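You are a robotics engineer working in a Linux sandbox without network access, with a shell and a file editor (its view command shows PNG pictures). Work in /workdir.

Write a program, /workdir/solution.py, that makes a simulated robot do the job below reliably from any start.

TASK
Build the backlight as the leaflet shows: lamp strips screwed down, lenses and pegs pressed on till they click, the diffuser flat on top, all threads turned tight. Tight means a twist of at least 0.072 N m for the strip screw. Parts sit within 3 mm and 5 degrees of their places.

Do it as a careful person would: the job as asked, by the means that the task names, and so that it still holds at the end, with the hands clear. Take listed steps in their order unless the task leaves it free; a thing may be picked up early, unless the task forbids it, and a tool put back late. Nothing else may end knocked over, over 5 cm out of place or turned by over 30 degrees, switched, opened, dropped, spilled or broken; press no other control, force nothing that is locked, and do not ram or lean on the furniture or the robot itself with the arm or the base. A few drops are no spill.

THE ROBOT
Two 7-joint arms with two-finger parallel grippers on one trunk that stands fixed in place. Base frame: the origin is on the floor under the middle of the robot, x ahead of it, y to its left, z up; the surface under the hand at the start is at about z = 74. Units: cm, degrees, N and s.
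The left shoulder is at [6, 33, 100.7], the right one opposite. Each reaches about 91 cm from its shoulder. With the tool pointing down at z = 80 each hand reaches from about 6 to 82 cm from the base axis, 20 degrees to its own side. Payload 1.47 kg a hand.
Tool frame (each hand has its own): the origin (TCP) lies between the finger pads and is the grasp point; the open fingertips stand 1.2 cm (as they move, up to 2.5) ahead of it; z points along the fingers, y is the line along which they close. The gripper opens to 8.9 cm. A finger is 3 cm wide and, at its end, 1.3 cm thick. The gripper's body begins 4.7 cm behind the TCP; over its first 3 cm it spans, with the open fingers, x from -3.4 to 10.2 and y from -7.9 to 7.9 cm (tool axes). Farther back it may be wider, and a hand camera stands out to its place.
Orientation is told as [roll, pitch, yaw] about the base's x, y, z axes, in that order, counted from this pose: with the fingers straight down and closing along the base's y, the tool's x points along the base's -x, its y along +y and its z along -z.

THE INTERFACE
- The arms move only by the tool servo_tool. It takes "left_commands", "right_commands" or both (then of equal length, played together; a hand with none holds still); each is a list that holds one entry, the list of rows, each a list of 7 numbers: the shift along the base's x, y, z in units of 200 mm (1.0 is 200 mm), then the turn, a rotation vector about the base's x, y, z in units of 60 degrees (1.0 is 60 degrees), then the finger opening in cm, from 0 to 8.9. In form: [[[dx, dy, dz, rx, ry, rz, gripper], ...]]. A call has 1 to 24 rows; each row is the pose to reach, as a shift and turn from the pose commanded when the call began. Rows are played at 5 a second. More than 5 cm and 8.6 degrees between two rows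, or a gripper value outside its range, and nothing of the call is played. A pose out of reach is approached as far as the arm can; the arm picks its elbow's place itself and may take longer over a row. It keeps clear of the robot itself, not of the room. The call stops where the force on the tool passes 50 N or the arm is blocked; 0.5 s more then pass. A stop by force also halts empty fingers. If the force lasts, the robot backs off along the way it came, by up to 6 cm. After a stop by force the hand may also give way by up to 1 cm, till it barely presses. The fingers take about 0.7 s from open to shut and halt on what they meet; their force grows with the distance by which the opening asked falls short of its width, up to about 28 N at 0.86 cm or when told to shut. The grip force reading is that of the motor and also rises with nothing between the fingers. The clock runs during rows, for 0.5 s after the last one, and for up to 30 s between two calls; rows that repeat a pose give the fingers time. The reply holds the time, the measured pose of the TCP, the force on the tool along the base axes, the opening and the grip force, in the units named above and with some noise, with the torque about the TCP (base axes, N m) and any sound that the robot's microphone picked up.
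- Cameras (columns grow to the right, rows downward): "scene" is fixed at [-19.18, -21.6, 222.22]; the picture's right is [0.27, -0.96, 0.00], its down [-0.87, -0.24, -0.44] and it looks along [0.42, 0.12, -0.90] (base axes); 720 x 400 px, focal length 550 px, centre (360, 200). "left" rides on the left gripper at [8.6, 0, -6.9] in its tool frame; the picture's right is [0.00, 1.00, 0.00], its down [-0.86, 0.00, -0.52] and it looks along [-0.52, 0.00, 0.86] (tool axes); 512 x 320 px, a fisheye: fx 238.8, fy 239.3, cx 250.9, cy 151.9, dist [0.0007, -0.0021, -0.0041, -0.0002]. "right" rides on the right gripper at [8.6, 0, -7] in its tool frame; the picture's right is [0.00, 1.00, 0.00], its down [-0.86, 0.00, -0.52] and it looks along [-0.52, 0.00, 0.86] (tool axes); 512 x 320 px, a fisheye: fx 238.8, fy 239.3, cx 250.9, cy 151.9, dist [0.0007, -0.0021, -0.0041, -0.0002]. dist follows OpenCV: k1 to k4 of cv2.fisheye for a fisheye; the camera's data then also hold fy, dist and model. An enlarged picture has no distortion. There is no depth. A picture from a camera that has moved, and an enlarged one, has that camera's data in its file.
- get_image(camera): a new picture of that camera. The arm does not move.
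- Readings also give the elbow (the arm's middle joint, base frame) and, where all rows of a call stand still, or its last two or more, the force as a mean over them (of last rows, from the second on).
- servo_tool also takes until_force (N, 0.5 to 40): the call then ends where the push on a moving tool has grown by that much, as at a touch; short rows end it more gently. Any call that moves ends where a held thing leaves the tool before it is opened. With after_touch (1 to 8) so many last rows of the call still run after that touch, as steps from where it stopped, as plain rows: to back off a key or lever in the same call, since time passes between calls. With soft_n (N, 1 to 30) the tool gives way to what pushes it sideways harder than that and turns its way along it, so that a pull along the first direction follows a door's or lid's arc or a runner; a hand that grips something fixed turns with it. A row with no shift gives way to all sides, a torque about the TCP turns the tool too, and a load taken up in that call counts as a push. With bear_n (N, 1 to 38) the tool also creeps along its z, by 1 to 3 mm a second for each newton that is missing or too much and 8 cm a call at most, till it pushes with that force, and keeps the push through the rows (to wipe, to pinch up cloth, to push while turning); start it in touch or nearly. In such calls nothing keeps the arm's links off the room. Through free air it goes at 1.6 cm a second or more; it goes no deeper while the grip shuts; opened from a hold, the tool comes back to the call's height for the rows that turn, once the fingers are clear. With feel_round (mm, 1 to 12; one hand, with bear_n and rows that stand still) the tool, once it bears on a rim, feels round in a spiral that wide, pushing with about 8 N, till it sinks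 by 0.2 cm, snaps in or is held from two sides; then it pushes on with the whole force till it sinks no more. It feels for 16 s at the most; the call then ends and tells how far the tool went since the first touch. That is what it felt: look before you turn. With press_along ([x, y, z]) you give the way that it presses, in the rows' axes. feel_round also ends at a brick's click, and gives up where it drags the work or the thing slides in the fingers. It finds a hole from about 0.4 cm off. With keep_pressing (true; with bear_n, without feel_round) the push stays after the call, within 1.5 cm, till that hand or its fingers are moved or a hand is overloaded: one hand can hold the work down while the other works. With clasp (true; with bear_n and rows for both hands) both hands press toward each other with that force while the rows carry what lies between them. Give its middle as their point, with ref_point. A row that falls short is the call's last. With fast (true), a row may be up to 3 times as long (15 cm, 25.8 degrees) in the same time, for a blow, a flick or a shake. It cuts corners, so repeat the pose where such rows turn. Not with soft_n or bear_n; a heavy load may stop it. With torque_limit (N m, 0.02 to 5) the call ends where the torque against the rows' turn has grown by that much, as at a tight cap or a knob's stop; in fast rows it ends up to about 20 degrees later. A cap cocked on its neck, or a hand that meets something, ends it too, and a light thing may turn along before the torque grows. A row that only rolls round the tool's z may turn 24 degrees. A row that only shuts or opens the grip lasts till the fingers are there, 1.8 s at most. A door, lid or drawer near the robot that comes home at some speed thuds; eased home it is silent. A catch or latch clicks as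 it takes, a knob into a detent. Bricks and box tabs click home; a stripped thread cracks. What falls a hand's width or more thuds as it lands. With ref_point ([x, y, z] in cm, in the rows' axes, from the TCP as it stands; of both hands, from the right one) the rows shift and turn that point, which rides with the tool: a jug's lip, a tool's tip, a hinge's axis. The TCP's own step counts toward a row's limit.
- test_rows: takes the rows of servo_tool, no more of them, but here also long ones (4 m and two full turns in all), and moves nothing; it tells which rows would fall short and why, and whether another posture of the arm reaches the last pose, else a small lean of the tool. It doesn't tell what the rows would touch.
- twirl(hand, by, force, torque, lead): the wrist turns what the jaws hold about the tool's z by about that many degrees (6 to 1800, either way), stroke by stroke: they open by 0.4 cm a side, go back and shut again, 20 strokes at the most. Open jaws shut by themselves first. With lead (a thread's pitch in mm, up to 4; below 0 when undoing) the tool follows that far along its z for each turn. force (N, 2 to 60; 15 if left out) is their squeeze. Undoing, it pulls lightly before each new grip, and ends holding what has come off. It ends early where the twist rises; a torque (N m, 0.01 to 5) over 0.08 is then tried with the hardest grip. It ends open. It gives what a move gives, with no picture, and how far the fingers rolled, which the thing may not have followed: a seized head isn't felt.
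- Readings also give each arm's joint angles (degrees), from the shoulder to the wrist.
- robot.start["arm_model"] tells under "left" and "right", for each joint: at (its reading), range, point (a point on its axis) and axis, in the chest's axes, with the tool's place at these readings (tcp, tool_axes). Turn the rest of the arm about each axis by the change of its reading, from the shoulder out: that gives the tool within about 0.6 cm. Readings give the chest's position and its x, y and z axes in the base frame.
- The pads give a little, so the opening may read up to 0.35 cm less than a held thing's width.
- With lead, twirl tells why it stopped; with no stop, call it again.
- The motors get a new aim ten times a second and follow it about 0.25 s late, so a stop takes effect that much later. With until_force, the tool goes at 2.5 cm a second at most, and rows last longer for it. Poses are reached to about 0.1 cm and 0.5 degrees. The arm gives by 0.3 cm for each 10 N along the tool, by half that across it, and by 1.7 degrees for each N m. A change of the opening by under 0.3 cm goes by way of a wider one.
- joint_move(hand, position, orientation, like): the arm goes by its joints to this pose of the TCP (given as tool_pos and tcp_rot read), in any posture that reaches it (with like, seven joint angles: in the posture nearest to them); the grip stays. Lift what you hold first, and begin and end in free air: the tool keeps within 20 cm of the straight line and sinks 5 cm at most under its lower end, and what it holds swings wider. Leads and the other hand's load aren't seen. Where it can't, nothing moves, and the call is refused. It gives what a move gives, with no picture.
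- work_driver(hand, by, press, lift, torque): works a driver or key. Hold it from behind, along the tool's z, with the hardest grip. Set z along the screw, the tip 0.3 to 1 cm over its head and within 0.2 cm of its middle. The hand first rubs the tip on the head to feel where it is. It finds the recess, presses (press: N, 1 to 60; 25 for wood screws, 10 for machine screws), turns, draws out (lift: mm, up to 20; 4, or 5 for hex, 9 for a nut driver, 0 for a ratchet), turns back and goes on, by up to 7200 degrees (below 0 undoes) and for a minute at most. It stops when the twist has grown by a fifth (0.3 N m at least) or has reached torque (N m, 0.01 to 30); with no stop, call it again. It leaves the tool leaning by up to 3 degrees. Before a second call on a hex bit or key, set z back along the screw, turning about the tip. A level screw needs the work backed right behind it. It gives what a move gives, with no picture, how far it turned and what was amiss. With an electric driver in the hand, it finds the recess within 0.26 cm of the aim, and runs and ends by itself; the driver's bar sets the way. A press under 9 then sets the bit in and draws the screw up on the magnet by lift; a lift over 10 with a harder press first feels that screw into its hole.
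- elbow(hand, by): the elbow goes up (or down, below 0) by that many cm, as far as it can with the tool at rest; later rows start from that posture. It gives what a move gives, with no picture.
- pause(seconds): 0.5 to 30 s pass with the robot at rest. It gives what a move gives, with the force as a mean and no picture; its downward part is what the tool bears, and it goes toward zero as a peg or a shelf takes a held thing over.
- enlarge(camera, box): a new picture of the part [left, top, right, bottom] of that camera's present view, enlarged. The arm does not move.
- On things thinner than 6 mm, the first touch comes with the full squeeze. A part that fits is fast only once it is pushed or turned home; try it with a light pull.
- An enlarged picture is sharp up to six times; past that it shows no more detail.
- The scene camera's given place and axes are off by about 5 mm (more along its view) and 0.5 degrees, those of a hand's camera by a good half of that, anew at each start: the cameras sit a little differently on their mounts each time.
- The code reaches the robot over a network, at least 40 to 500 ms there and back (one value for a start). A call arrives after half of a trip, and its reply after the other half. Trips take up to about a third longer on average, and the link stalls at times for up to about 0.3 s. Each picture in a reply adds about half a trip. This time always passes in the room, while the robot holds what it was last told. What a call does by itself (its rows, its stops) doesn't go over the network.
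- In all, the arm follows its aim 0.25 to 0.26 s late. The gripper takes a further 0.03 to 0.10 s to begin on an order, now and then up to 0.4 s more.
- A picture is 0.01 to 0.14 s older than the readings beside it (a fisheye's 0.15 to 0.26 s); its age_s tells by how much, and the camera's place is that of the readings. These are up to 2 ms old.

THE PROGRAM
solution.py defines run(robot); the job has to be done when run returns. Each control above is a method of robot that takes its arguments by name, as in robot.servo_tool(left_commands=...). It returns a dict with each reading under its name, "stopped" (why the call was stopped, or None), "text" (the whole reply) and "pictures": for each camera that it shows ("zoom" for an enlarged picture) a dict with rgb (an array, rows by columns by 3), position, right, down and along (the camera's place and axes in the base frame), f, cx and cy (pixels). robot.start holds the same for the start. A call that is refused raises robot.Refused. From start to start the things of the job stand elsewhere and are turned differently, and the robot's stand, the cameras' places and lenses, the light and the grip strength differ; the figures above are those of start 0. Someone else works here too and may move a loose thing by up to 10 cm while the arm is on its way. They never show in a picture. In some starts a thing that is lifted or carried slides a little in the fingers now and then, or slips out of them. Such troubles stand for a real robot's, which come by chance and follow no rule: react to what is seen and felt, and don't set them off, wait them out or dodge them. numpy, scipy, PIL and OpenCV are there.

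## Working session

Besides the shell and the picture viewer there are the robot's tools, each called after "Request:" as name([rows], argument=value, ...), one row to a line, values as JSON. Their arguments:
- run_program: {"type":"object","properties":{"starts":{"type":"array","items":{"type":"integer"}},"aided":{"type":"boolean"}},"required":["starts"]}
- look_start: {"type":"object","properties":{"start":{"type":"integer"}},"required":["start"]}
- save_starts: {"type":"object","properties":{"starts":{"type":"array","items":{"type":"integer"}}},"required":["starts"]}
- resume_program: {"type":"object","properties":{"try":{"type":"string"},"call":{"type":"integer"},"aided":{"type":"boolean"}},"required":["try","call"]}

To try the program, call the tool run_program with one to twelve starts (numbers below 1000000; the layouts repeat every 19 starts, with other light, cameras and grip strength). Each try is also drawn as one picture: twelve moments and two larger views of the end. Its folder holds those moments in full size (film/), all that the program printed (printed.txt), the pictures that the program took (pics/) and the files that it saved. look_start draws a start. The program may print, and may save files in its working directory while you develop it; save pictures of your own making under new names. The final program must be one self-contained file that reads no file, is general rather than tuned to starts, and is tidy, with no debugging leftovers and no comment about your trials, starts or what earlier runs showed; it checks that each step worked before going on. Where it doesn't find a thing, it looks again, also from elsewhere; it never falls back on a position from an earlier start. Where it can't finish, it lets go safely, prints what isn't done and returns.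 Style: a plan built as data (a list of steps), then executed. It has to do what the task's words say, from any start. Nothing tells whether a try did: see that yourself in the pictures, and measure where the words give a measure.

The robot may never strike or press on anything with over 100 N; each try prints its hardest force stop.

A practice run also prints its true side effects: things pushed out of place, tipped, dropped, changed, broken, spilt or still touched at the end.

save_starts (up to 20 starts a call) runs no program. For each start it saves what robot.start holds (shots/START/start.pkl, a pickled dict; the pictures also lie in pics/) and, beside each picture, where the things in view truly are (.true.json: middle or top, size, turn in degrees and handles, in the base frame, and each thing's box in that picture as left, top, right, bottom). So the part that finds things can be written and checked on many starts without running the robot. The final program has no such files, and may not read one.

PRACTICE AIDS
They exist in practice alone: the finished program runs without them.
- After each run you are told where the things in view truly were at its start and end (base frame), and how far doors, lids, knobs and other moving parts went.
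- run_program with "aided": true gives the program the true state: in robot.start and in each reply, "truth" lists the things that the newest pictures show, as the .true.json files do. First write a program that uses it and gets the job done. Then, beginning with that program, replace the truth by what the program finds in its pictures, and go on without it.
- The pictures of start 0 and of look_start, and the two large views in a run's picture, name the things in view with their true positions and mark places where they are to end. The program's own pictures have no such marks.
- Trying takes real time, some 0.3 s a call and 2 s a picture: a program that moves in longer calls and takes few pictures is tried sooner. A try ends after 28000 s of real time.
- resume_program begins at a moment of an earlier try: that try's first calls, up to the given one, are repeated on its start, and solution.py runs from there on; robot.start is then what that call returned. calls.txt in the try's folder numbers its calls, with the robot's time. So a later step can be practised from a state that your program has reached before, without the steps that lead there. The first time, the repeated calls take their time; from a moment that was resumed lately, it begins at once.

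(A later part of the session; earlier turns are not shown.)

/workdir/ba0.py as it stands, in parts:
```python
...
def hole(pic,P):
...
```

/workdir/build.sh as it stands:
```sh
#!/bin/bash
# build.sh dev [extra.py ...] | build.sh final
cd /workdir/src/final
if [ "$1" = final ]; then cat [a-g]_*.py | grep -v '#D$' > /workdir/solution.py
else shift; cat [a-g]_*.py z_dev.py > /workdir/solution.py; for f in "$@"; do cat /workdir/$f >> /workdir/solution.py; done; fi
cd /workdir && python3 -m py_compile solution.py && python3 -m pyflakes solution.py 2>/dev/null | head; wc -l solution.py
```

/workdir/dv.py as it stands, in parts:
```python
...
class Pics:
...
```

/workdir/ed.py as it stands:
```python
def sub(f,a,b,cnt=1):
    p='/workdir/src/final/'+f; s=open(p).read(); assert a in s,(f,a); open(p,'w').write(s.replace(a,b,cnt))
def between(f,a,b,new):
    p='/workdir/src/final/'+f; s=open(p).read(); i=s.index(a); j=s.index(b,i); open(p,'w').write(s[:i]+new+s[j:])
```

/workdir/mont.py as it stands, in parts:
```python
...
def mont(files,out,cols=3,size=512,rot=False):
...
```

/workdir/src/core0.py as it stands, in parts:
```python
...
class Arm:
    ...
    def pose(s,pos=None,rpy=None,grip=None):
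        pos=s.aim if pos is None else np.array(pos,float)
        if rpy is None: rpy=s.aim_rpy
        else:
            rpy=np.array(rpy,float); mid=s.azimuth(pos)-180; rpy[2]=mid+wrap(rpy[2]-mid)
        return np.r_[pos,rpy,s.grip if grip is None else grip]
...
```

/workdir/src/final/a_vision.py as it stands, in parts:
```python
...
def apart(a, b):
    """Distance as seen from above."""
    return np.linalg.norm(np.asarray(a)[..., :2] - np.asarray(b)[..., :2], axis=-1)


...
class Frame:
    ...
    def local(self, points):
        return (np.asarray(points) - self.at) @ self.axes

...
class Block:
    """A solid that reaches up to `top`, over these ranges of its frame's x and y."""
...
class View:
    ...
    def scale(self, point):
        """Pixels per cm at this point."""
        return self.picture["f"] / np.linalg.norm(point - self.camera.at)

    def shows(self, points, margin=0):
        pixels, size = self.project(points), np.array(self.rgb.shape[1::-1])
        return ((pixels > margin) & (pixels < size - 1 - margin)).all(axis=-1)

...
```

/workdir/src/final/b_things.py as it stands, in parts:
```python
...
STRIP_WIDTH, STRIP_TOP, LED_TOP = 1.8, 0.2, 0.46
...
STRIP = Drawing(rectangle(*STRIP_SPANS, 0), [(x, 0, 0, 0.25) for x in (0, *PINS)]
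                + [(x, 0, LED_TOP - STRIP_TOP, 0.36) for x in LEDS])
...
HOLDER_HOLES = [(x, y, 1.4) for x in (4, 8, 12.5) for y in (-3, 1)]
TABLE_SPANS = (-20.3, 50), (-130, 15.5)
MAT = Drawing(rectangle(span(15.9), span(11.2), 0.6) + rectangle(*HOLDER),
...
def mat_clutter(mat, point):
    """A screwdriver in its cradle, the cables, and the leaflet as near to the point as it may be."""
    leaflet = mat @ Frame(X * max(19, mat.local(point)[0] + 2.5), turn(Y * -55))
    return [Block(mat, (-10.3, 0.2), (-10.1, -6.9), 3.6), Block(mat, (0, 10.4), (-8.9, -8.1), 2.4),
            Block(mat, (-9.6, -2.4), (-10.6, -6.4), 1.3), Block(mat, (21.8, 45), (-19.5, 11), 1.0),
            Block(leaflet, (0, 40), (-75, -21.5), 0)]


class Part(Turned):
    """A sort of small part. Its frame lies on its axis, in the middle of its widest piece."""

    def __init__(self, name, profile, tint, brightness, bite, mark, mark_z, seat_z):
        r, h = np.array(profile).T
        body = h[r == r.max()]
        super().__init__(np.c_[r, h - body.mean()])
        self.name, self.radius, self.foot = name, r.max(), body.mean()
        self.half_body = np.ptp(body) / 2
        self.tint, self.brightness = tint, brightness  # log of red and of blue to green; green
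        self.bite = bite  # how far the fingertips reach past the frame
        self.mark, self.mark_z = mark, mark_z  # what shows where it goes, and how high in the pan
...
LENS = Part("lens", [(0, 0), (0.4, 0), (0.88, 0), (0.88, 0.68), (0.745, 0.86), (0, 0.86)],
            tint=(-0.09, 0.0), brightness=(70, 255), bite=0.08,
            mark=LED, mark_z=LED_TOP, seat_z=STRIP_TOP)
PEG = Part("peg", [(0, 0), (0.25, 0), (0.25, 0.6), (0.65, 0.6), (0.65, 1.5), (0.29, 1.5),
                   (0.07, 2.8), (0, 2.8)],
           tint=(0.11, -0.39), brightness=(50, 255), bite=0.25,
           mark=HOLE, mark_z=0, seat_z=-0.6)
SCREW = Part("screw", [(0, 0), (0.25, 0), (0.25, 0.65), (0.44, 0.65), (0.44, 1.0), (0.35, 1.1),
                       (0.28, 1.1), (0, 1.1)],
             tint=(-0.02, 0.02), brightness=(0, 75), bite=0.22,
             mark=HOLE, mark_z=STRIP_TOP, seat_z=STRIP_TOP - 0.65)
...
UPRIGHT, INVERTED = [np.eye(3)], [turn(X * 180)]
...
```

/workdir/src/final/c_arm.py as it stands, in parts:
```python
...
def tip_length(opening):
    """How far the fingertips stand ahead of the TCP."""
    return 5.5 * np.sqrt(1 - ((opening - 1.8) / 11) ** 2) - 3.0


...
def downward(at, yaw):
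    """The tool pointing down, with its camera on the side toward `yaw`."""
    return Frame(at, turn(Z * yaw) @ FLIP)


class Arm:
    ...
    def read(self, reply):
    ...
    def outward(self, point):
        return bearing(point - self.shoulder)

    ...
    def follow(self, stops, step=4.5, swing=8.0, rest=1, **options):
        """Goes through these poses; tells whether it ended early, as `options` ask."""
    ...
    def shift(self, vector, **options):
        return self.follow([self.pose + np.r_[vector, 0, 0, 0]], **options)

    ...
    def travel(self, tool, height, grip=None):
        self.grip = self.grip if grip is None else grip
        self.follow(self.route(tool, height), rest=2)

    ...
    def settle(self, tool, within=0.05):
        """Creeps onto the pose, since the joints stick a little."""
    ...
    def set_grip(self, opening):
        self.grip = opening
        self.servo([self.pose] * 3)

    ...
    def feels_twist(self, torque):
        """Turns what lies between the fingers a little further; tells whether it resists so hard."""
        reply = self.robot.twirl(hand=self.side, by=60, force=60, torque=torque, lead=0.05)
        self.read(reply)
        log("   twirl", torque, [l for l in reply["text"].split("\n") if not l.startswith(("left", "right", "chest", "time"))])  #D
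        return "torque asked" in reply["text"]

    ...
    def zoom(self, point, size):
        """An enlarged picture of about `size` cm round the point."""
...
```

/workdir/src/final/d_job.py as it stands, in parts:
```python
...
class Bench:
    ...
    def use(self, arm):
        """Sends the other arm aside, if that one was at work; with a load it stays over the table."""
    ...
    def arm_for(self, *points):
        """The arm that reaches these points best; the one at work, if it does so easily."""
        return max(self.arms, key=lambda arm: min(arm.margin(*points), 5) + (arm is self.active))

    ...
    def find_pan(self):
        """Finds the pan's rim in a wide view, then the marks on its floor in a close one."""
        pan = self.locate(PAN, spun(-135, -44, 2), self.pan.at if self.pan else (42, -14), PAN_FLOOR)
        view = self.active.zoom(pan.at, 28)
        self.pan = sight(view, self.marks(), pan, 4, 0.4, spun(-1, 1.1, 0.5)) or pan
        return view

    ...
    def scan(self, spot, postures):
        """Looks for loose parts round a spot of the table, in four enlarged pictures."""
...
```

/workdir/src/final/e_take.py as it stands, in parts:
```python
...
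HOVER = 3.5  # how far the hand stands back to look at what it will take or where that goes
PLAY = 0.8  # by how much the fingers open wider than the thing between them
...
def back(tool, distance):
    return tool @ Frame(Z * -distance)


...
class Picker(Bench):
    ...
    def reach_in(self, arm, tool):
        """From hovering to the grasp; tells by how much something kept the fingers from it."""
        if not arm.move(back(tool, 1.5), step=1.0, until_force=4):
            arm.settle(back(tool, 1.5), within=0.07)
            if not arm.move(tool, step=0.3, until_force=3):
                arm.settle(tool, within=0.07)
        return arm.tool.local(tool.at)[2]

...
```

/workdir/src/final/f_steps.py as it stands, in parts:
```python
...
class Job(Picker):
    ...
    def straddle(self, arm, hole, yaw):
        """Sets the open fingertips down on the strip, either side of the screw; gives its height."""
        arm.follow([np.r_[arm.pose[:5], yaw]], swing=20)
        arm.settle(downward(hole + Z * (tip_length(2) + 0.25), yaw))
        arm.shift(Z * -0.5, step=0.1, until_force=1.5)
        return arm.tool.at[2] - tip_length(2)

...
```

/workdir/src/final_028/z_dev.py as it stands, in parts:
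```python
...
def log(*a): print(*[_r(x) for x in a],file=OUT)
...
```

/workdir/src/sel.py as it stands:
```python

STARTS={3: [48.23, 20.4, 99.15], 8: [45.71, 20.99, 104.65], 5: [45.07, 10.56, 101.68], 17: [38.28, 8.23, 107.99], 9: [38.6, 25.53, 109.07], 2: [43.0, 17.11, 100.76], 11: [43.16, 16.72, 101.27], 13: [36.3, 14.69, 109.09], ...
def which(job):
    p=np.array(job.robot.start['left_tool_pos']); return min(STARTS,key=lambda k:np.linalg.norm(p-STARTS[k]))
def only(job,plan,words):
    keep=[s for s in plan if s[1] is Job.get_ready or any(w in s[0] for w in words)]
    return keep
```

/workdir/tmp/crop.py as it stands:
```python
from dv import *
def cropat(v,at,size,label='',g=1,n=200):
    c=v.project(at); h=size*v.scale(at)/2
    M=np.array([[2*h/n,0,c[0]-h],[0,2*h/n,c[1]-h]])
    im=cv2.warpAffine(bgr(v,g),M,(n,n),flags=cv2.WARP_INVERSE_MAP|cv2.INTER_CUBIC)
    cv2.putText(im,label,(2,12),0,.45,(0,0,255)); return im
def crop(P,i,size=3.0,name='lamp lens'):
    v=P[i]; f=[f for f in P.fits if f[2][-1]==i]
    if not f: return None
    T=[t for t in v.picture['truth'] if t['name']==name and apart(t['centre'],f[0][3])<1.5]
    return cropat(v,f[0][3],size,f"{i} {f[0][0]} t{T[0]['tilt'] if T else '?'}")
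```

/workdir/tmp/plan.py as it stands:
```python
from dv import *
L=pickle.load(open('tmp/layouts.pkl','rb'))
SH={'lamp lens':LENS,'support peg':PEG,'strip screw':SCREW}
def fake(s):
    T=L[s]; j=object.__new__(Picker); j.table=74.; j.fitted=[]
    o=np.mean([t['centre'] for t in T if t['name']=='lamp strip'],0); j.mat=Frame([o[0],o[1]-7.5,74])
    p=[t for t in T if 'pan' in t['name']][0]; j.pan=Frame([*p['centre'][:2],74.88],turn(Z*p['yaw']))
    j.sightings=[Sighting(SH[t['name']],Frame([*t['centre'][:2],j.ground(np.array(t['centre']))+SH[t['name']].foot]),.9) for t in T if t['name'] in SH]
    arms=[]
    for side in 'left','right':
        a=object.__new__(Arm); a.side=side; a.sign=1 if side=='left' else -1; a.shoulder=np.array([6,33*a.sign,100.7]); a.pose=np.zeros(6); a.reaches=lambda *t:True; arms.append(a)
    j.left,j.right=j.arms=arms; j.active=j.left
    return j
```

```bash
cd /workdir; python3 - <<E
exec(open('tmp/plan.py').read())
for s in range(19):
    j=fake(s)
    for t in L[s]:
        if t['name'] in SH:
            p=j.mat.local(np.array(t['centre']))
            if p[0]>19.3 or t['tilt']>1: print(s,t['name'],p[:2].round(1),t['foot_top_z'],t['tilt'])
E
python3 - <<E
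exec(open('tmp/crop.py').read())
P=Pics('027_start12'); ims=[]
for i in sorted(P.d):
    v=P[i]
    for at in np.array([60.2,12.2,74.8]),:
        if v.shows(at,30) and v.scale(at)>20: ims.append(cropat(v,at,8,str(i),.6,300))
P=Pics('027_start16')
for i in sorted(P.d):
    v=P[i]; at=np.array([65.8,8.6,74.8])
    if v.shows(at,30) and v.scale(at)>25: ims.append(cropat(v,at,8,str(i),.6,300))
mont(ims[:8],'tmp/a.png',4,300)
E
```

```text
3 support peg [21.1  0.6] [74.1, 75.9] 90
5 support peg [22.3 -2.4] [74.4, 77.2] 0
10 support peg [17.5 -6.2] [73.9, 75.4] 90
11 support peg [20.2 -4.7] [74.2, 77.3] 18
12 lamp lens [20.4 -4.3] [74.4, 75.9] 24
12 support peg [20.6  3.6] [74.4, 77.2] 0
14 support peg [17.6  1.7] [73.8, 75.5] 90
```

View /workdir/tmp/a.png

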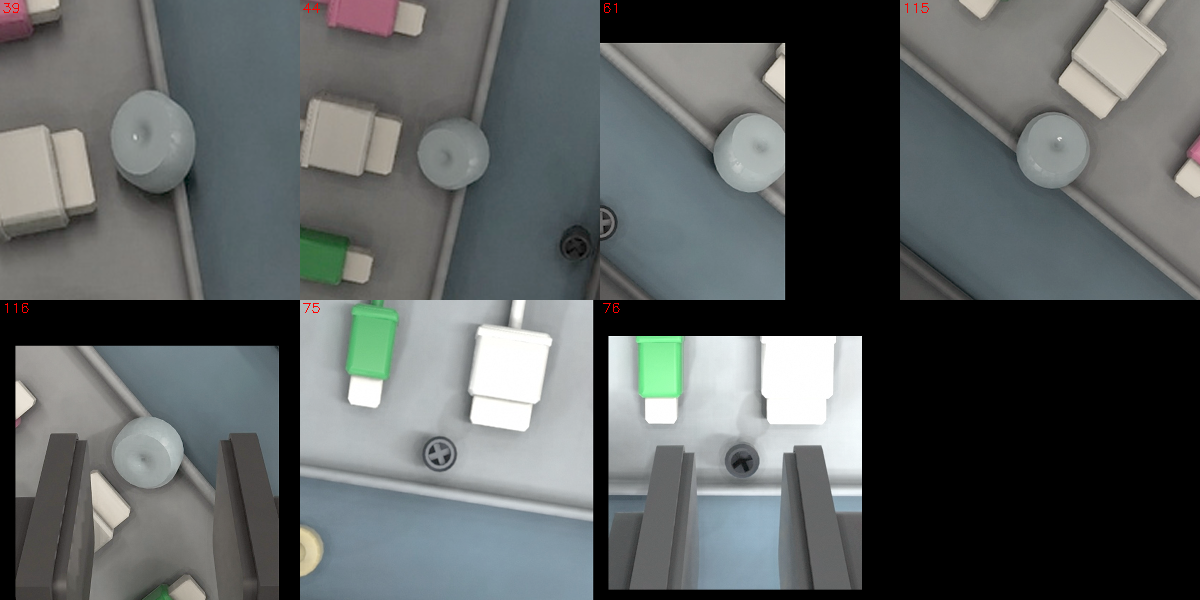

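```bash
cd /workdir; python3 - <<'E'
exec(open('ed.py').read())
between('b_things.py','    return [Block(mat, (-10.3, 0.2)','XXXX','') if False else None
s=open('src/final/b_things.py').read()
i=s.index('    return [Block(mat, (-10.3, 0.2)'); j=s.index('\n\n\nclass Part')
open('src/final/b_things.py','w').write(s[:i]+'''    return [Block(mat, *block) for block in (*DRIVER, CABLES)] + [Block(leaflet, (0, 40), (-75, -21.5), 0)]'''+s[j:])
sub('b_things.py','TABLE_SPANS =','''DRIVER = [((-10.3, 0.2), (-9.4, -7.6), 2.9), ((-9.5, -0.4), (-10.1, -6.9), 3.6),
          ((-9.6, -2.4), (-10.6, -6.4), 1.3), ((0, 10.4), (-8.9, -8.1), 2.4)]
CABLES = (21.8, 45), (-19.5, 11), 1.0
TABLE_SPANS =''')
sub('b_things.py','"""A screwdriver in its cradle, the cables, and the leaflet as near to the point as it may be."""','"""The screwdriver, the cables, and the leaflet\'s slope, as near to the point as it may be."""')
E
cat > src/t7.py <<'E'
ATTEMPTS=3
HARD={0:(6.1,-12.2),2:(8.2,3.4),5:(5.1,3.7),12:(20.4,-4.3),13:(-13.5,-9.2),14:(-12.5,-10.1),17:(14.5,-6.3),15:(-17.4,-6.8)}
def tr(arm,at):
    T=arm.zoom(at,5).picture['truth']
    return [(t['yaw'],t['foot_top_z'][0]) for t in T if ('screw' in t['name'] and apart(t['centre'],at)<2) or 'pan' in t['name']]
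def texp(job,lane):
    job.find_pan(); hole=job.pan([0,lane,STRIP_TOP]); arm=job.use(job.arm_for(hole)); W=2*SCREW.radius+PLAY
    first=arm.outward(hole)+150
    start=downward(hole+Z*(tip_length(2)+0.25),first); arm.travel(back(start,HOVER),0,W); job.reach_in(arm,start)
    z=job.straddle(arm,hole,first); G=lambda:arm.reply[arm.side+'_grip_force']
    for g in 0,0.45,0:
        arm.shift(Z*0.45); arm.settle(downward(np.r_[hole[:2],z+tip_length(2)+0.45],first)); arm.set_grip(g); out=[]
        for k in range(9):
            arm.shift(Z*-0.12,rest=2); out.append((round(arm.tool.at[2]-z-tip_length(2),2),arm.force[2]))
        log('X push G',G(),'w',arm.opening,out); arm.shift(Z*0.3); arm.set_grip(W)
    for g in [0]*4+[0.65]*5+[0.45]*3+[0.22]*3+[0]*6:
        job.straddle(arm,hole,first); arm.set_grip(g); w=arm.opening
        arm.follow([np.r_[hole[:2],arm.pose[2:5],first-300]],swing=20,rest=0,bear_n=2); f=G()
        arm.set_grip(W); arm.shift(Z*0.25); log('X stroke',g,'G',f,'w',w,tr(arm,hole))
    for tq in .06,.068,.074,.08,.09:
        job.straddle(arm,hole,first); log('X twist',tq,arm.feels_twist(tq)); arm.shift(Z*0.25)
    arm.shift(Z*4)
def drv(job):
    at=job.mat([-5,-8.5,1.6]); arm=job.use(job.arm_for(at)); tool=downward(at+Z*tip_length(3),job.mat.yaw)
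    arm.travel(back(tool,5),job.clear_height+2,5); v=arm.zoom(at,20); log('X truth',[t['name'] for t in v.picture['truth']])
    log('X short',job.reach_in(arm,tool)); arm.set_grip(0); log('X w',arm.opening)
    s=arm.shift(Z*3,step=.5,until_force=6); arm.shift(0*Z,rest=4); log('X lift',s,arm.force,arm.opening); arm.zoom(at,20)
    if not s: arm.shift(Z*-3.2,step=.3,until_force=3)
    arm.set_grip(5); arm.shift(Z*6)
def dev_filter(job,plan):
    k=which(job)
    def once(f,*a):
        def step(job):
            try: f(job,*a)
            except Mishap as m: log('X MISHAP',m)
        return ('exp',step,())
    if k in HARD:
        job.wanted[SCREW]=job.wanted[PEG]=0; job.wanted[LENS]=1
        def look(job):
            p=job.mat([*HARD[k],0]); job.scan(p+[3,3,0],UPRIGHT); job.sightings=[s for s in job.sightings if apart(s.frame.at,p)<1.5]; log('X',len(job.sightings))
        return plan[:3]+[once(look),plan[7]]
    if k==16: return [plan[0],once(drv)]
    job.wanted[LENS]=job.wanted[PEG]=0; job.wanted[STRIP]=job.wanted[SCREW]=1
    return [plan[0],plan[1],plan[3],once(texp,4.5)]
E
./build.sh dev src/sel.py src/t7.py
```

```text
1791 solution.py
```

Request:
run_program(starts=[0,2,5,12,13,14,17,15,16,10,8,7], aided=true)

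```text
start 0: the program ran to its end; ended at 332 s after 154 calls; force stops 0; side effects: none; picture: runs/029_start0/film.png
truly, at the start (base frame, cm): backlight pan middle [37.3, -11.0, 76.0], turned -90.0 degrees; diffuser plate middle [38.9, -43.9, 77.1], turned 172.0 degrees; lamp strip middle [39.8, 30.7, 76.1], turned 0.0 degrees; lamp strip middle [39.8, 27.3, 76.1], turned 0.0 degrees; strip screw middle [28.8, 34.3, 74.5], turned -133.0 degrees; strip screw middle [26.6, 12.7, 74.9], turned 28.0 degrees; lamp lens middle [49.5, 34.4, 74.4], turned 59.0 degrees; lamp lens middle [23.0, -7.0, 74.4], turned -157.0 degrees; lamp lens middle [43.4, 34.0, 74.4], turned -55.0 degrees; lamp lens middle [45.9, 9.3, 74.4], turned -82.0 degrees; lamp lens middle [31.5, 23.8, 74.8], turned 164.0 degrees; lamp lens middle [22.7, 0.4, 74.4], turned 117.0 degrees; lamp lens middle [22.4, 18.4, 74.4], turned -49.0 degrees; lamp lens middle [54.0, -2.3, 74.4], turned 121.0 degrees; support peg middle [58.5, 6.6, 75.4], turned -50.0 degrees; support peg middle [56.8, 29.6, 75.4], turned 64.0 degrees
truly, at the end (base frame, cm): backlight pan middle [37.3, -11.0, 76.0], turned -90.0 degrees; diffuser plate middle [38.9, -43.9, 77.1], turned 172.0 degrees; lamp strip middle [41.8, -11.0, 75.4], turned -90.0 degrees; lamp strip middle [32.8, -11.0, 75.4], turned -90.0 degrees; strip screw middle [28.8, 34.3, 74.5], turned -133.0 degrees; strip screw middle [26.6, 12.7, 74.9], turned 28.0 degrees; lamp lens middle [49.5, 34.4, 74.4], turned 59.0 degrees; lamp lens middle [23.0, -7.0, 74.4], turned -157.0 degrees; lamp lens middle [43.4, 34.0, 74.4], turned -55.0 degrees; lamp lens middle [41.8, -1.0, 75.6], turned -50.0 degrees; lamp lens middle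 [31.5, 23.8, 74.8], turned 164.0 degrees; lamp lens middle [22.7, 0.4, 74.4], turned 117.0 degrees; lamp lens middle [22.4, 18.4, 74.4], turned -49.0 degrees; lamp lens middle [54.0, -2.3, 74.4], turned 121.0 degrees; support peg middle [58.5, 6.6, 75.4], turned -50.0 degrees; support peg middle [56.8, 29.6, 75.4], turned 64.0 degrees

start 2: the program ran to its end; ended at 525 s after 249 calls; force stops 0; side effects: none; picture: runs/029_start2/film.png
truly, at the start (base frame, cm): backlight pan middle [39.0, -15.4, 76.0], turned -95.0 degrees; diffuser plate middle [40.8, -48.0, 77.1], turned -180.0 degrees; lamp strip middle [39.8, 25.7, 76.1], turned 0.0 degrees; lamp strip middle [39.8, 22.3, 76.1], turned 0.0 degrees; strip screw middle [37.6, 12.1, 74.9], turned -92.0 degrees; lamp lens middle [34.6, 29.5, 74.4], turned 29.0 degrees; lamp lens middle [21.9, 2.2, 74.4], turned 93.0 degrees; lamp lens middle [56.7, 10.0, 74.4], turned 69.0 degrees; lamp lens middle [54.8, -6.3, 74.4], turned 103.0 degrees; lamp lens middle [23.2, -1.9, 74.4], turned -164.0 degrees; lamp lens middle [47.5, 31.0, 74.4], turned -47.0 degrees; lamp lens middle [48.0, 19.9, 74.8], turned -157.0 degrees; lamp lens middle [55.4, -19.2, 74.4], turned 132.0 degrees; support peg middle [57.5, 23.9, 75.4], turned -76.0 degrees; support peg middle [22.2, 21.9, 75.4], turned -60.0 degrees; support peg middle [57.8, 1.2, 75.4], turned -152.0 degrees
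truly, at the end (base frame, cm): backlight pan middle [39.5, -15.1, 76.0], turned -96.0 degrees; diffuser plate middle [40.8, -48.0, 77.1], turned -180.0 degrees; lamp strip middle [47.0, -14.2, 77.3], turned -50.0 degrees; lamp strip middle [35.0, -14.7, 75.4], turned -96.0 degrees; lamp lens middle [34.6, 29.5, 74.4], turned 29.0 degrees; lamp lens middle [21.9, 2.2, 74.4], turned 93.0 degrees; lamp lens middle [56.8, 10.0, 74.4], turned 68.0 degrees; lamp lens middle [54.8, -6.3, 74.4], turned 103.0 degrees; lamp lens middle [23.2, -1.9, 74.4], turned -164.0 degrees; lamp lens middle [47.5, 31.0, 74.4], turned -47.0 degrees; lamp lens middle [40.4, -6.4, 76.4], turned 46.0 degrees; lamp lens middle [55.4, -19.2, 74.4], turned 132.0 degrees; support peg middle [57.5, 23.9, 75.4], turned -76.0 degrees; support peg middle [22.2, 21.9, 75.4], turned -60.0 degrees; support peg middle [57.8, 1.2, 75.4], turned -152.0 degrees; support peg middle [57.8, 14.6, 74.6], turned 64.0 degrees
press a lens on: it did not click
press a lens on: stopped in row 6 (left hand): it sank and bears again, or is held from two sides; the commanded pose is now the measured one
press a lens on: its place in the pan was not seen
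Not done: press a lens on

start 5: the program ran to its end; ended at 330 s after 138 calls; force stops 0; side effects: none; picture: runs/029_start5/film.png
truly, at the start (base frame, cm): backlight pan middle [39.3, -22.5, 76.0], turned -90.0 degrees; diffuser plate middle [44.5, -53.7, 77.1], turned -179.0 degrees; lamp strip middle [44.8, 20.7, 76.1], turned 0.0 degrees; lamp strip middle [44.8, 17.3, 76.1], turned 0.0 degrees; lamp lens middle [62.4, 20.0, 74.4], turned 0.0 degrees; lamp lens middle [49.9, 15.2, 74.8], turned -132.0 degrees; lamp lens middle [27.3, 8.8, 74.4], turned 93.0 degrees; lamp lens middle [41.5, 24.3, 74.4], turned -133.0 degrees; lamp lens middle [57.5, -7.3, 74.4], turned -148.0 degrees; lamp lens middle [61.8, 10.2, 74.4], turned 74.0 degrees; lamp lens middle [58.1, -16.3, 74.4], turned 66.0 degrees; lamp lens middle [37.8, 8.2, 74.8], turned -134.0 degrees; support peg middle [67.1, 9.1, 75.8], turned 52.0 degrees; support peg middle [35.2, 25.0, 75.4], turned 72.0 degrees; support peg middle [43.0, 11.7, 75.8], turned -133.0 degrees; support peg middle [55.3, -20.0, 75.4], turned -81.0 degrees
truly, at the end (base frame, cm): backlight pan middle [39.3, -22.5, 76.0], turned -90.0 degrees; diffuser plate middle [44.5, -53.7, 77.1], turned -179.0 degrees; lamp strip middle [43.8, -22.5, 75.4], turned -90.0 degrees; lamp strip middle [34.8, -22.5, 75.4], turned -90.0 degrees; strip screw middle [66.4, 3.0, 74.9], turned -160.0 degrees; strip screw middle [54.1, -25.4, 74.5], turned -170.0 degrees; lamp lens middle [62.4, 20.0, 74.4], turned 0.0 degrees; lamp lens middle [43.8, -12.5, 75.6], turned 63.0 degrees; lamp lens middle [27.3, 8.8, 74.4], turned 93.0 degrees; lamp lens middle [41.5, 24.3, 74.4], turned -133.0 degrees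; lamp lens middle [57.5, -7.3, 74.4], turned -148.0 degrees; lamp lens middle [61.8, 10.2, 74.4], turned 74.0 degrees; lamp lens middle [58.1, -16.3, 74.4], turned 66.0 degrees; lamp lens middle [37.8, 8.2, 74.8], turned -134.0 degrees; support peg middle [67.1, 9.1, 75.8], turned 52.0 degrees; support peg middle [35.2, 25.0, 75.4], turned 72.0 degrees

start 12: the program ran to its end; ended at 273 s after 120 calls; force stops 0; side effects: none; picture: runs/029_start12/film.png
truly, at the start (base frame, cm): backlight pan middle [38.2, -15.7, 76.0], turned -87.0 degrees; diffuser plate middle [38.0, -47.1, 77.1], turned -180.0 degrees; lamp strip middle [39.8, 25.7, 76.1], turned 0.0 degrees; lamp strip middle [39.8, 22.3, 76.1], turned 0.0 degrees; strip screw middle [34.6, 12.1, 74.9], turned 6.0 degrees; lamp lens middle [33.7, 17.8, 74.8], turned -80.0 degrees; lamp lens middle [33.7, 30.0, 74.4], turned -111.0 degrees; lamp lens middle [28.6, 29.5, 74.4], turned -86.0 degrees; lamp lens middle [60.2, 12.2, 75.2], turned 180.0 degrees; lamp lens middle [27.3, 13.5, 74.8], turned 90.0 degrees; lamp lens middle [46.9, 30.7, 74.4], turned 59.0 degrees; lamp lens middle [56.6, -3.0, 74.4], turned 25.0 degrees; lamp lens middle [22.1, 14.1, 74.4], turned 11.0 degrees; support peg middle [30.3, 16.5, 75.8], turned 146.0 degrees; support peg middle [52.6, -16.4, 75.4], turned -80.0 degrees; support peg middle [60.4, 20.1, 75.8], turned -140.0 degrees
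truly, at the end (base frame, cm): backlight pan middle [38.2, -15.7, 76.0], turned -87.0 degrees; diffuser plate middle [38.0, -47.1, 77.1], turned -180.0 degrees; lamp strip middle [42.7, -15.6, 75.4], turned -87.0 degrees; lamp strip middle [33.7, -15.9, 75.4], turned -87.0 degrees; lamp lens middle [33.7, 17.8, 74.8], turned -80.0 degrees; lamp lens middle [33.7, 30.0, 74.4], turned -111.0 degrees; lamp lens middle [28.6, 29.5, 74.4], turned -86.0 degrees; lamp lens middle [42.2, -5.6, 75.6], turned 91.0 degrees; lamp lens middle [27.3, 13.5, 74.8], turned 90.0 degrees; lamp lens middle [46.9, 30.7, 74.4], turned 59.0 degrees; lamp lens middle [56.6, -3.0, 74.4], turned 25.0 degrees; lamp lens middle [22.1, 14.1, 74.4], turned 11.0 degrees; support peg middle [30.3, 16.5, 75.8], turned 146.0 degrees; support peg middle [52.6, -16.4, 75.4], turned -80.0 degrees; support peg middle [60.4, 20.1, 75.8], turned -140.0 degrees; support peg middle [27.0, 9.0, 75.8], turned -121.0 degrees

start 13: the program ran to its end; ended at 238 s after 96 calls; force stops 0; side effects: none; picture: runs/029_start13/film.png
truly, at the start (base frame, cm): backlight pan middle [42.3, -21.0, 76.0], turned -90.0 degrees; diffuser plate middle [44.3, -52.9, 77.1], turned 177.0 degrees; lamp strip middle [44.8, 20.7, 76.1], turned 0.0 degrees; lamp strip middle [44.8, 17.3, 76.1], turned 0.0 degrees; strip screw middle [38.0, 26.3, 74.5], turned 100.0 degrees; lamp lens middle [32.5, 7.8, 74.8], turned -40.0 degrees; lamp lens middle [31.3, 2.3, 74.8], turned 123.0 degrees; lamp lens middle [49.7, 25.7, 74.4], turned -73.0 degrees; lamp lens middle [43.8, 8.4, 74.8], turned -105.0 degrees; lamp lens middle [27.4, -0.6, 74.4], turned -168.0 degrees; lamp lens middle [30.7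, 13.1, 74.8], turned -154.0 degrees; lamp lens middle [63.6, -4.8, 74.4], turned 158.0 degrees; lamp lens middle [59.8, -21.4, 74.4], turned 103.0 degrees; support peg middle [27.0, 3.9, 75.4], turned 88.0 degrees; support peg middle [43.3, 24.6, 75.4], turned 24.0 degrees; support peg middle [27.3, -17.9, 75.4], turned -24.0 degrees
truly, at the end (base frame, cm): backlight pan middle [42.3, -21.0, 76.0], turned -90.0 degrees; diffuser plate middle [44.3, -52.9, 77.1], turned 177.0 degrees; lamp strip middle [47.6, 5.9, 75.8], turned -31.0 degrees; lamp strip middle [46.5, -15.9, 75.4], turned -76.0 degrees; lamp lens middle [32.6, 8.0, 74.8], turned -40.0 degrees; lamp lens middle [31.5, 2.5, 74.8], turned 123.0 degrees; lamp lens middle [49.7, 25.7, 74.4], turned -73.0 degrees; lamp lens middle [43.9, 8.7, 74.8], turned -106.0 degrees; lamp lens middle [27.4, -0.6, 74.4], turned -168.0 degrees; lamp lens middle [30.8, 13.3, 74.8], turned -153.0 degrees; lamp lens middle [63.6, -4.8, 74.4], turned 158.0 degrees; lamp lens middle [59.8, -21.4, 74.4], turned 103.0 degrees; support peg middle [27.0, 3.9, 75.4], turned 88.0 degrees; support peg middle [43.3, 24.6, 75.4], turned 24.0 degrees; support peg middle [27.3, -17.9, 75.4], turned -24.0 degrees; support peg middle [56.4, -9.4, 75.4], turned 157.0 degrees
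lay a lamp strip on its pins: the right hand lost what it held
lay a lamp strip on its pins: the fingers did not shut on the thing as they should
lay a lamp strip on its pins: the right hand lost what it held
Not done: lay a lamp strip on its pins
Not done: lay a lamp strip on its pins
Not done: exp
Not done: press a lens on

start 14: the program ran to its end; ended at 1187 s after 630 calls; force stops 0; side effects: none; picture: runs/029_start14/film.png
truly, at the start (base frame, cm): backlight pan middle [40.2, -22.0, 76.0], turned -86.0 degrees; diffuser plate middle [45.8, -53.0, 77.1], turned -180.0 degrees; lamp strip middle [44.8, 20.7, 76.1], turned 0.0 degrees; lamp strip middle [44.8, 17.3, 76.1], turned 0.0 degrees; strip screw middle [41.9, 26.3, 74.5], turned -164.0 degrees; lamp lens middle [45.6, 25.3, 74.4], turned -122.0 degrees; lamp lens middle [37.3, 24.6, 74.4], turned -166.0 degrees; lamp lens middle [44.9, 14.3, 74.8], turned -25.0 degrees; lamp lens middle [56.5, -3.5, 74.4], turned 122.0 degrees; lamp lens middle [32.9, 13.7, 74.8], turned -133.0 degrees; lamp lens middle [58.8, 23.7, 74.4], turned -101.0 degrees; lamp lens middle [46.3, 8.4, 74.8], turned 8.0 degrees; lamp lens middle [32.3, 1.4, 74.8], turned -101.0 degrees; support peg middle [62.4, 13.2, 74.6], turned 89.0 degrees; support peg middle [55.9, -23.9, 75.4], turned 0.0 degrees; support peg middle [59.8, -19.3, 75.4], turned 170.0 degrees
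truly, at the end (base frame, cm): backlight pan middle [40.2, -22.0, 76.0], turned -86.0 degrees; diffuser plate middle [45.8, -53.0, 77.1], turned -180.0 degrees; lamp strip middle [35.7, -22.3, 75.4], turned -86.0 degrees; lamp strip middle [44.6, -21.6, 75.4], turned -86.0 degrees; strip screw middle [41.9, 26.3, 74.5], turned -164.0 degrees; lamp lens middle [45.6, 25.3, 74.4], turned -122.0 degrees; lamp lens middle [37.3, 24.6, 74.4], turned -166.0 degrees; lamp lens middle [44.9, 14.3, 74.8], turned -25.0 degrees; lamp lens middle [56.5, -3.5, 74.4], turned 122.0 degrees; lamp lens middle [32.9, 13.7, 74.8], turned -133.0 degrees; lamp lens middle [58.8, 23.7, 74.4], turned -101.0 degrees; lamp lens middle [46.3, 8.4, 74.8], turned 8.0 degrees; lamp lens middle [39.6, -12.3, 75.3], turned -135.0 degrees; support peg middle [62.4, 13.2, 74.6], turned 89.0 degrees; support peg middle [55.9, -23.9, 75.4], turned 0.0 degrees; support peg middle [59.8, -19.3, 75.4], turned 170.0 degrees
lay a lamp strip on its pins: the strip is off its pins
press a lens on: the right hand lost what it held
press a lens on: none could be taken upright
press a lens on: none could be taken upright
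Not done: press a lens on

start 17: the program ran to its end; ended at 304 s after 139 calls; force stops 0; side effects: none; picture: runs/029_start17/film.png
truly, at the start (base frame, cm): backlight pan middle [37.3, -26.0, 76.0], turned -90.0 degrees; diffuser plate middle [38.5, -58.4, 77.1], turned -174.0 degrees; lamp strip middle [39.8, 15.7, 76.1], turned 0.0 degrees; lamp strip middle [39.8, 12.3, 76.1], turned 0.0 degrees; lamp lens middle [54.3, 0.2, 74.8], turned -31.0 degrees; lamp lens middle [35.4, 3.8, 74.8], turned -116.0 degrees; lamp lens middle [23.5, -23.4, 74.4], turned 1.0 degrees; lamp lens middle [51.6, -11.4, 74.4], turned -170.0 degrees; lamp lens middle [26.5, -3.0, 74.8], turned -55.0 degrees; lamp lens middle [58.7, -0.9, 74.4], turned 58.0 degrees; lamp lens middle [52.2, -19.3, 74.4], turned 91.0 degrees; lamp lens middle [57.1, 7.3, 74.4], turned 136.0 degrees; support peg middle [22.0, -12.8, 75.4], turned 82.0 degrees; support peg middle [22.6, -17.9, 75.4], turned 136.0 degrees; support peg middle [39.8, 21.5, 75.4], turned 139.0 degrees; support peg middle [56.4, 19.6, 75.4], turned -101.0 degrees
truly, at the end (base frame, cm): backlight pan middle [37.3, -26.0, 76.0], turned -90.0 degrees; diffuser plate middle [38.5, -58.4, 77.1], turned -174.0 degrees; lamp strip middle [32.8, -26.0, 75.4], turned -90.0 degrees; lamp strip middle [41.8, -26.0, 75.4], turned -90.0 degrees; lamp lens middle [41.8, -16.0, 75.6], turned -35.0 degrees; lamp lens middle [35.4, 3.8, 74.8], turned -116.0 degrees; lamp lens middle [23.5, -23.4, 74.4], turned 1.0 degrees; lamp lens middle [51.6, -11.4, 74.4], turned -170.0 degrees; lamp lens middle [26.5, -3.0, 74.8], turned -55.0 degrees; lamp lens middle [58.7, -0.9, 74.4], turned 58.0 degrees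; lamp lens middle [52.2, -19.3, 74.4], turned 91.0 degrees; lamp lens middle [57.1, 7.3, 74.4], turned 136.0 degrees; support peg middle [22.0, -12.8, 75.4], turned 82.0 degrees; support peg middle [22.6, -17.9, 75.4], turned 136.0 degrees; support peg middle [39.8, 21.5, 75.4], turned 139.0 degrees; support peg middle [56.4, 19.6, 75.4], turned -101.0 degrees

start 15: the program ran to its end; ended at 258 s after 115 calls; force stops 0; side effects: none; picture: runs/029_start15/film.png
truly, at the start (base frame, cm): backlight pan middle [41.2, -6.5, 76.0], turned -91.0 degrees; diffuser plate middle [45.0, -37.7, 77.1], turned 179.0 degrees; lamp strip middle [44.8, 35.7, 76.1], turned 0.0 degrees; lamp strip middle [44.8, 32.3, 76.1], turned 0.0 degrees; strip screw middle [61.1, -7.2, 74.5], turned 86.0 degrees; lamp lens middle [44.5, 27.7, 74.8], turned -35.0 degrees; lamp lens middle [59.0, 5.1, 74.4], turned -31.0 degrees; lamp lens middle [61.3, -1.4, 74.4], turned -128.0 degrees; lamp lens middle [27.3, 29.9, 74.4], turned -37.0 degrees; lamp lens middle [57.5, 11.1, 74.4], turned 12.0 degrees; lamp lens middle [27.4, 19.7, 74.4], turned 84.0 degrees; lamp lens middle [47.2, 40.8, 74.4], turned -105.0 degrees; lamp lens middle [56.6, -0.1, 74.4], turned 127.0 degrees; support peg middle [62.1, 10.3, 75.4], turned -82.0 degrees; support peg middle [59.9, 22.1, 75.8], turned -117.0 degrees; support peg middle [27.3, 16.3, 75.4], turned -126.0 degrees
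truly, at the end (base frame, cm): backlight pan middle [41.2, -6.5, 76.0], turned -91.0 degrees; diffuser plate middle [45.0, -37.7, 77.1], turned 179.0 degrees; lamp strip middle [45.8, -6.5, 75.4], turned -91.0 degrees; lamp strip middle [36.7, -6.4, 75.4], turned -91.0 degrees; strip screw middle [61.1, -7.2, 74.5], turned 86.0 degrees; lamp lens middle [44.5, 27.7, 74.8], turned -35.0 degrees; lamp lens middle [59.0, 5.1, 74.4], turned -31.0 degrees; lamp lens middle [61.3, -1.4, 74.4], turned -128.0 degrees; lamp lens middle [27.3, 29.9, 74.4], turned -37.0 degrees; lamp lens middle [57.5, 11.1, 74.4], turned 12.0 degrees; lamp lens middle [45.9, 3.5, 75.6], turned -7.0 degrees; lamp lens middle [47.2, 40.8, 74.4], turned -105.0 degrees; lamp lens middle [56.6, -0.1, 74.4], turned 127.0 degrees; support peg middle [62.1, 10.3, 75.4], turned -82.0 degrees; support peg middle [59.9, 22.1, 75.8], turned -117.0 degrees; support peg middle [27.3, 16.3, 75.4], turned -126.0 degrees

start 16: the program ran to its end; ended at 112 s after 57 calls; force stops 0; side effects: none; picture: runs/029_start16/film.png
truly, at the start (base frame, cm): backlight pan middle [44.1, -20.7, 76.0], turned -92.0 degrees; diffuser plate middle [44.9, -53.5, 77.1], turned -179.0 degrees; lamp strip middle [44.8, 20.7, 76.1], turned 0.0 degrees; lamp strip middle [44.8, 17.3, 76.1], turned 0.0 degrees; lamp lens middle [34.9, 7.8, 74.8], turned 34.0 degrees; lamp lens middle [45.5, 24.0, 74.4], turned 92.0 degrees; lamp lens middle [53.3, 23.9, 74.4], turned 62.0 degrees; lamp lens middle [34.8, 13.3, 74.8], turned -5.0 degrees; lamp lens middle [27.4, -4.9, 74.4], turned -101.0 degrees; lamp lens middle [63.2, -12.3, 74.4], turned -146.0 degrees; lamp lens middle [59.3, -13.8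, 74.4], turned -81.0 degrees; lamp lens middle [32.5, 24.5, 74.4], turned 60.0 degrees; support peg middle [29.7, 13.1, 75.8], turned -10.0 degrees; support peg middle [39.0, 10.9, 75.8], turned -21.0 degrees; support peg middle [62.7, 12.1, 75.4], turned 152.0 degrees; support peg middle [27.2, 17.6, 75.4], turned 145.0 degrees
truly, at the end (base frame, cm): backlight pan middle [44.1, -20.7, 76.0], turned -92.0 degrees; diffuser plate middle [44.9, -53.5, 77.1], turned -179.0 degrees; lamp strip middle [44.8, 20.6, 76.1], turned 0.0 degrees; lamp strip middle [44.8, 17.2, 76.1], turned 0.0 degrees; lamp lens middle [34.9, 7.7, 74.8], turned 34.0 degrees; lamp lens middle [45.5, 24.0, 74.4], turned 92.0 degrees; lamp lens middle [53.3, 23.9, 74.4], turned 62.0 degrees; lamp lens middle [34.8, 13.2, 74.8], turned -5.0 degrees; lamp lens middle [27.4, -4.9, 74.4], turned -101.0 degrees; lamp lens middle [63.2, -12.3, 74.4], turned -146.0 degrees; lamp lens middle [59.3, -13.8, 74.4], turned -81.0 degrees; lamp lens middle [32.5, 24.5, 74.4], turned 60.0 degrees; support peg middle [29.7, 13.0, 75.8], turned -10.0 degrees; support peg middle [39.0, 10.8, 75.8], turned -21.0 degrees; support peg middle [62.7, 12.1, 75.4], turned 152.0 degrees; support peg middle [27.2, 17.6, 75.4], turned 145.0 degrees

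start 10: the program ran to its end; ended at 702 s after 416 calls; force stops 0; side effects: none; picture: runs/029_start10/film.png
truly, at the start (base frame, cm): backlight pan middle [38.2, -25.2, 76.0], turned -91.0 degrees; diffuser plate middle [42.4, -58.5, 77.1], turned 175.0 degrees; lamp strip middle [44.8, 15.7, 76.1], turned 0.0 degrees; lamp strip middle [44.8, 12.3, 76.1], turned 0.0 degrees; strip screw middle [43.2, 7.1, 74.9], turned -149.0 degrees; lamp lens middle [27.4, 15.1, 74.4], turned 75.0 degrees; lamp lens middle [57.6, 19.4, 74.4], turned 42.0 degrees; lamp lens middle [34.9, 21.1, 74.4], turned -131.0 degrees; lamp lens middle [61.6, -21.8, 74.4], turned -168.0 degrees; lamp lens middle [27.8, 11.2, 74.4], turned -21.0 degrees; lamp lens middle [53.4, 21.2, 74.4], turned 98.0 degrees; lamp lens middle [44.7, 20.1, 74.4], turned 172.0 degrees; lamp lens middle [61.9, -30.8, 74.4], turned 80.0 degrees; support peg middle [54.8, -15.1, 75.4], turned 143.0 degrees; support peg middle [62.3, 0.3, 74.6], turned 89.0 degrees; support peg middle [29.9, 20.8, 75.4], turned 44.0 degrees
truly, at the end (base frame, cm): backlight pan middle [38.3, -25.0, 76.0], turned -93.0 degrees; diffuser plate middle [42.4, -58.5, 77.1], turned 175.0 degrees; lamp strip middle [42.7, -25.2, 75.4], turned -93.0 degrees; lamp strip middle [44.8, 12.3, 76.1], turned 0.0 degrees; strip screw middle [43.2, 7.1, 74.9], turned -149.0 degrees; strip screw middle [42.8, -25.2, 74.9], turned 167.0 degrees; lamp lens middle [27.4, 15.1, 74.4], turned 75.0 degrees; lamp lens middle [57.6, 19.4, 74.4], turned 42.0 degrees; lamp lens middle [34.9, 21.1, 74.4], turned -131.0 degrees; lamp lens middle [61.6, -21.8, 74.4], turned -168.0 degrees; lamp lens middle [27.8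, 11.2, 74.4], turned -21.0 degrees; lamp lens middle [53.4, 21.2, 74.4], turned 98.0 degrees; lamp lens middle [44.7, 20.1, 74.4], turned 172.0 degrees; lamp lens middle [61.9, -30.8, 74.4], turned 80.0 degrees; support peg middle [54.8, -15.1, 75.4], turned 143.0 degrees; support peg middle [62.3, 0.3, 74.6], turned 89.0 degrees

start 8: the program ran to its end; ended at 667 s after 393 calls; force stops 0; side effects: none; picture: runs/029_start8/film.png
truly, at the start (base frame, cm): backlight pan middle [37.3, -21.0, 76.0], turned -90.0 degrees; diffuser plate middle [39.6, -51.9, 77.1], turned -180.0 degrees; lamp strip middle [39.8, 20.7, 76.1], turned 0.0 degrees; lamp strip middle [39.8, 17.3, 76.1], turned 0.0 degrees; strip screw middle [24.6, 24.4, 74.5], turned -72.0 degrees; lamp lens middle [26.5, 3.2, 74.8], turned -118.0 degrees; lamp lens middle [30.4, 15.3, 74.8], turned 103.0 degrees; lamp lens middle [40.9, 8.8, 74.8], turned 66.0 degrees; lamp lens middle [56.4, -4.6, 74.4], turned -144.0 degrees; lamp lens middle [30.6, 27.3, 74.4], turned 143.0 degrees; lamp lens middle [57.7, 17.2, 74.4], turned -17.0 degrees; lamp lens middle [53.6, -28.8, 74.4], turned 26.0 degrees; lamp lens middle [51.7, -3.4, 74.4], turned -48.0 degrees; support peg middle [23.0, -5.5, 75.4], turned 63.0 degrees; support peg middle [56.2, -11.4, 75.4], turned -95.0 degrees; support peg middle [43.4, 24.5, 75.4], turned -18.0 degrees
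truly, at the end (base frame, cm): backlight pan middle [37.0, -20.6, 76.0], turned -91.0 degrees; diffuser plate middle [39.6, -51.9, 77.1], turned -180.0 degrees; lamp strip middle [41.5, -20.7, 75.4], turned -91.0 degrees; lamp strip middle [39.8, 17.3, 76.1], turned 0.0 degrees; strip screw middle [41.5, -20.7, 74.9], turned 117.0 degrees; lamp lens middle [26.5, 3.2, 74.8], turned -118.0 degrees; lamp lens middle [30.4, 15.3, 74.8], turned 103.0 degrees; lamp lens middle [40.9, 8.8, 74.8], turned 66.0 degrees; lamp lens middle [56.4, -4.6, 74.4], turned -144.0 degrees; lamp lens middle [30.6, 27.3, 74.4], turned 143.0 degrees; lamp lens middle [57.7, 17.2, 74.4], turned -17.0 degrees; lamp lens middle [53.6, -28.8, 74.4], turned 26.0 degrees; lamp lens middle [51.7, -3.4, 74.4], turned -48.0 degrees; support peg middle [23.0, -5.5, 75.4], turned 63.0 degrees; support peg middle [56.2, -11.4, 75.4], turned -95.0 degrees; support peg middle [43.4, 24.5, 75.4], turned -18.0 degrees

start 7: the program ran to its end; ended at 726 s after 386 calls; force stops 0; side effects: none; picture: runs/029_start7/film.png
truly, at the start (base frame, cm): backlight pan middle [42.1, -14.8, 76.0], turned -90.0 degrees; diffuser plate middle [42.3, -48.8, 77.1], turned 169.0 degrees; lamp strip middle [44.8, 25.7, 76.1], turned 0.0 degrees; lamp strip middle [44.8, 22.3, 76.1], turned 0.0 degrees; lamp lens middle [27.1, 24.0, 74.4], turned -79.0 degrees; lamp lens middle [60.1, -1.7, 74.4], turned -90.0 degrees; lamp lens middle [27.3, 8.0, 74.4], turned 72.0 degrees; lamp lens middle [51.2, 30.7, 74.4], turned 159.0 degrees; lamp lens middle [31.1, 10.4, 74.8], turned -92.0 degrees; lamp lens middle [33.5, 29.5, 74.4], turned 32.0 degrees; lamp lens middle [60.6, -21.7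, 74.4], turned -64.0 degrees; lamp lens middle [60.9, -7.8, 74.4], turned 42.0 degrees; support peg middle [32.3, 16.6, 75.8], turned 71.0 degrees; support peg middle [27.2, -10.1, 75.4], turned -7.0 degrees; support peg middle [39.6, 17.8, 75.8], turned -112.0 degrees; support peg middle [27.1, -5.4, 75.4], turned 157.0 degrees
truly, at the end (base frame, cm): backlight pan middle [42.2, -14.7, 76.0], turned -91.0 degrees; diffuser plate middle [42.3, -48.8, 77.1], turned 169.0 degrees; lamp strip middle [46.7, -14.7, 75.4], turned -91.0 degrees; lamp strip middle [44.8, 22.3, 76.1], turned 0.0 degrees; strip screw middle [46.7, -14.8, 74.9], turned -53.0 degrees; lamp lens middle [27.1, 24.0, 74.4], turned -79.0 degrees; lamp lens middle [60.1, -1.7, 74.4], turned -90.0 degrees; lamp lens middle [27.3, 8.0, 74.4], turned 72.0 degrees; lamp lens middle [51.2, 30.7, 74.4], turned 159.0 degrees; lamp lens middle [31.1, 10.4, 74.8], turned -92.0 degrees; lamp lens middle [33.5, 29.5, 74.4], turned 32.0 degrees; lamp lens middle [60.6, -21.7, 74.4], turned -64.0 degrees; lamp lens middle [60.9, -7.8, 74.4], turned 42.0 degrees; support peg middle [32.3, 16.6, 75.8], turned 71.0 degrees; support peg middle [27.2, -10.1, 75.4], turned -7.0 degrees; support peg middle [39.6, 17.8, 75.8], turned -112.0 degrees
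```

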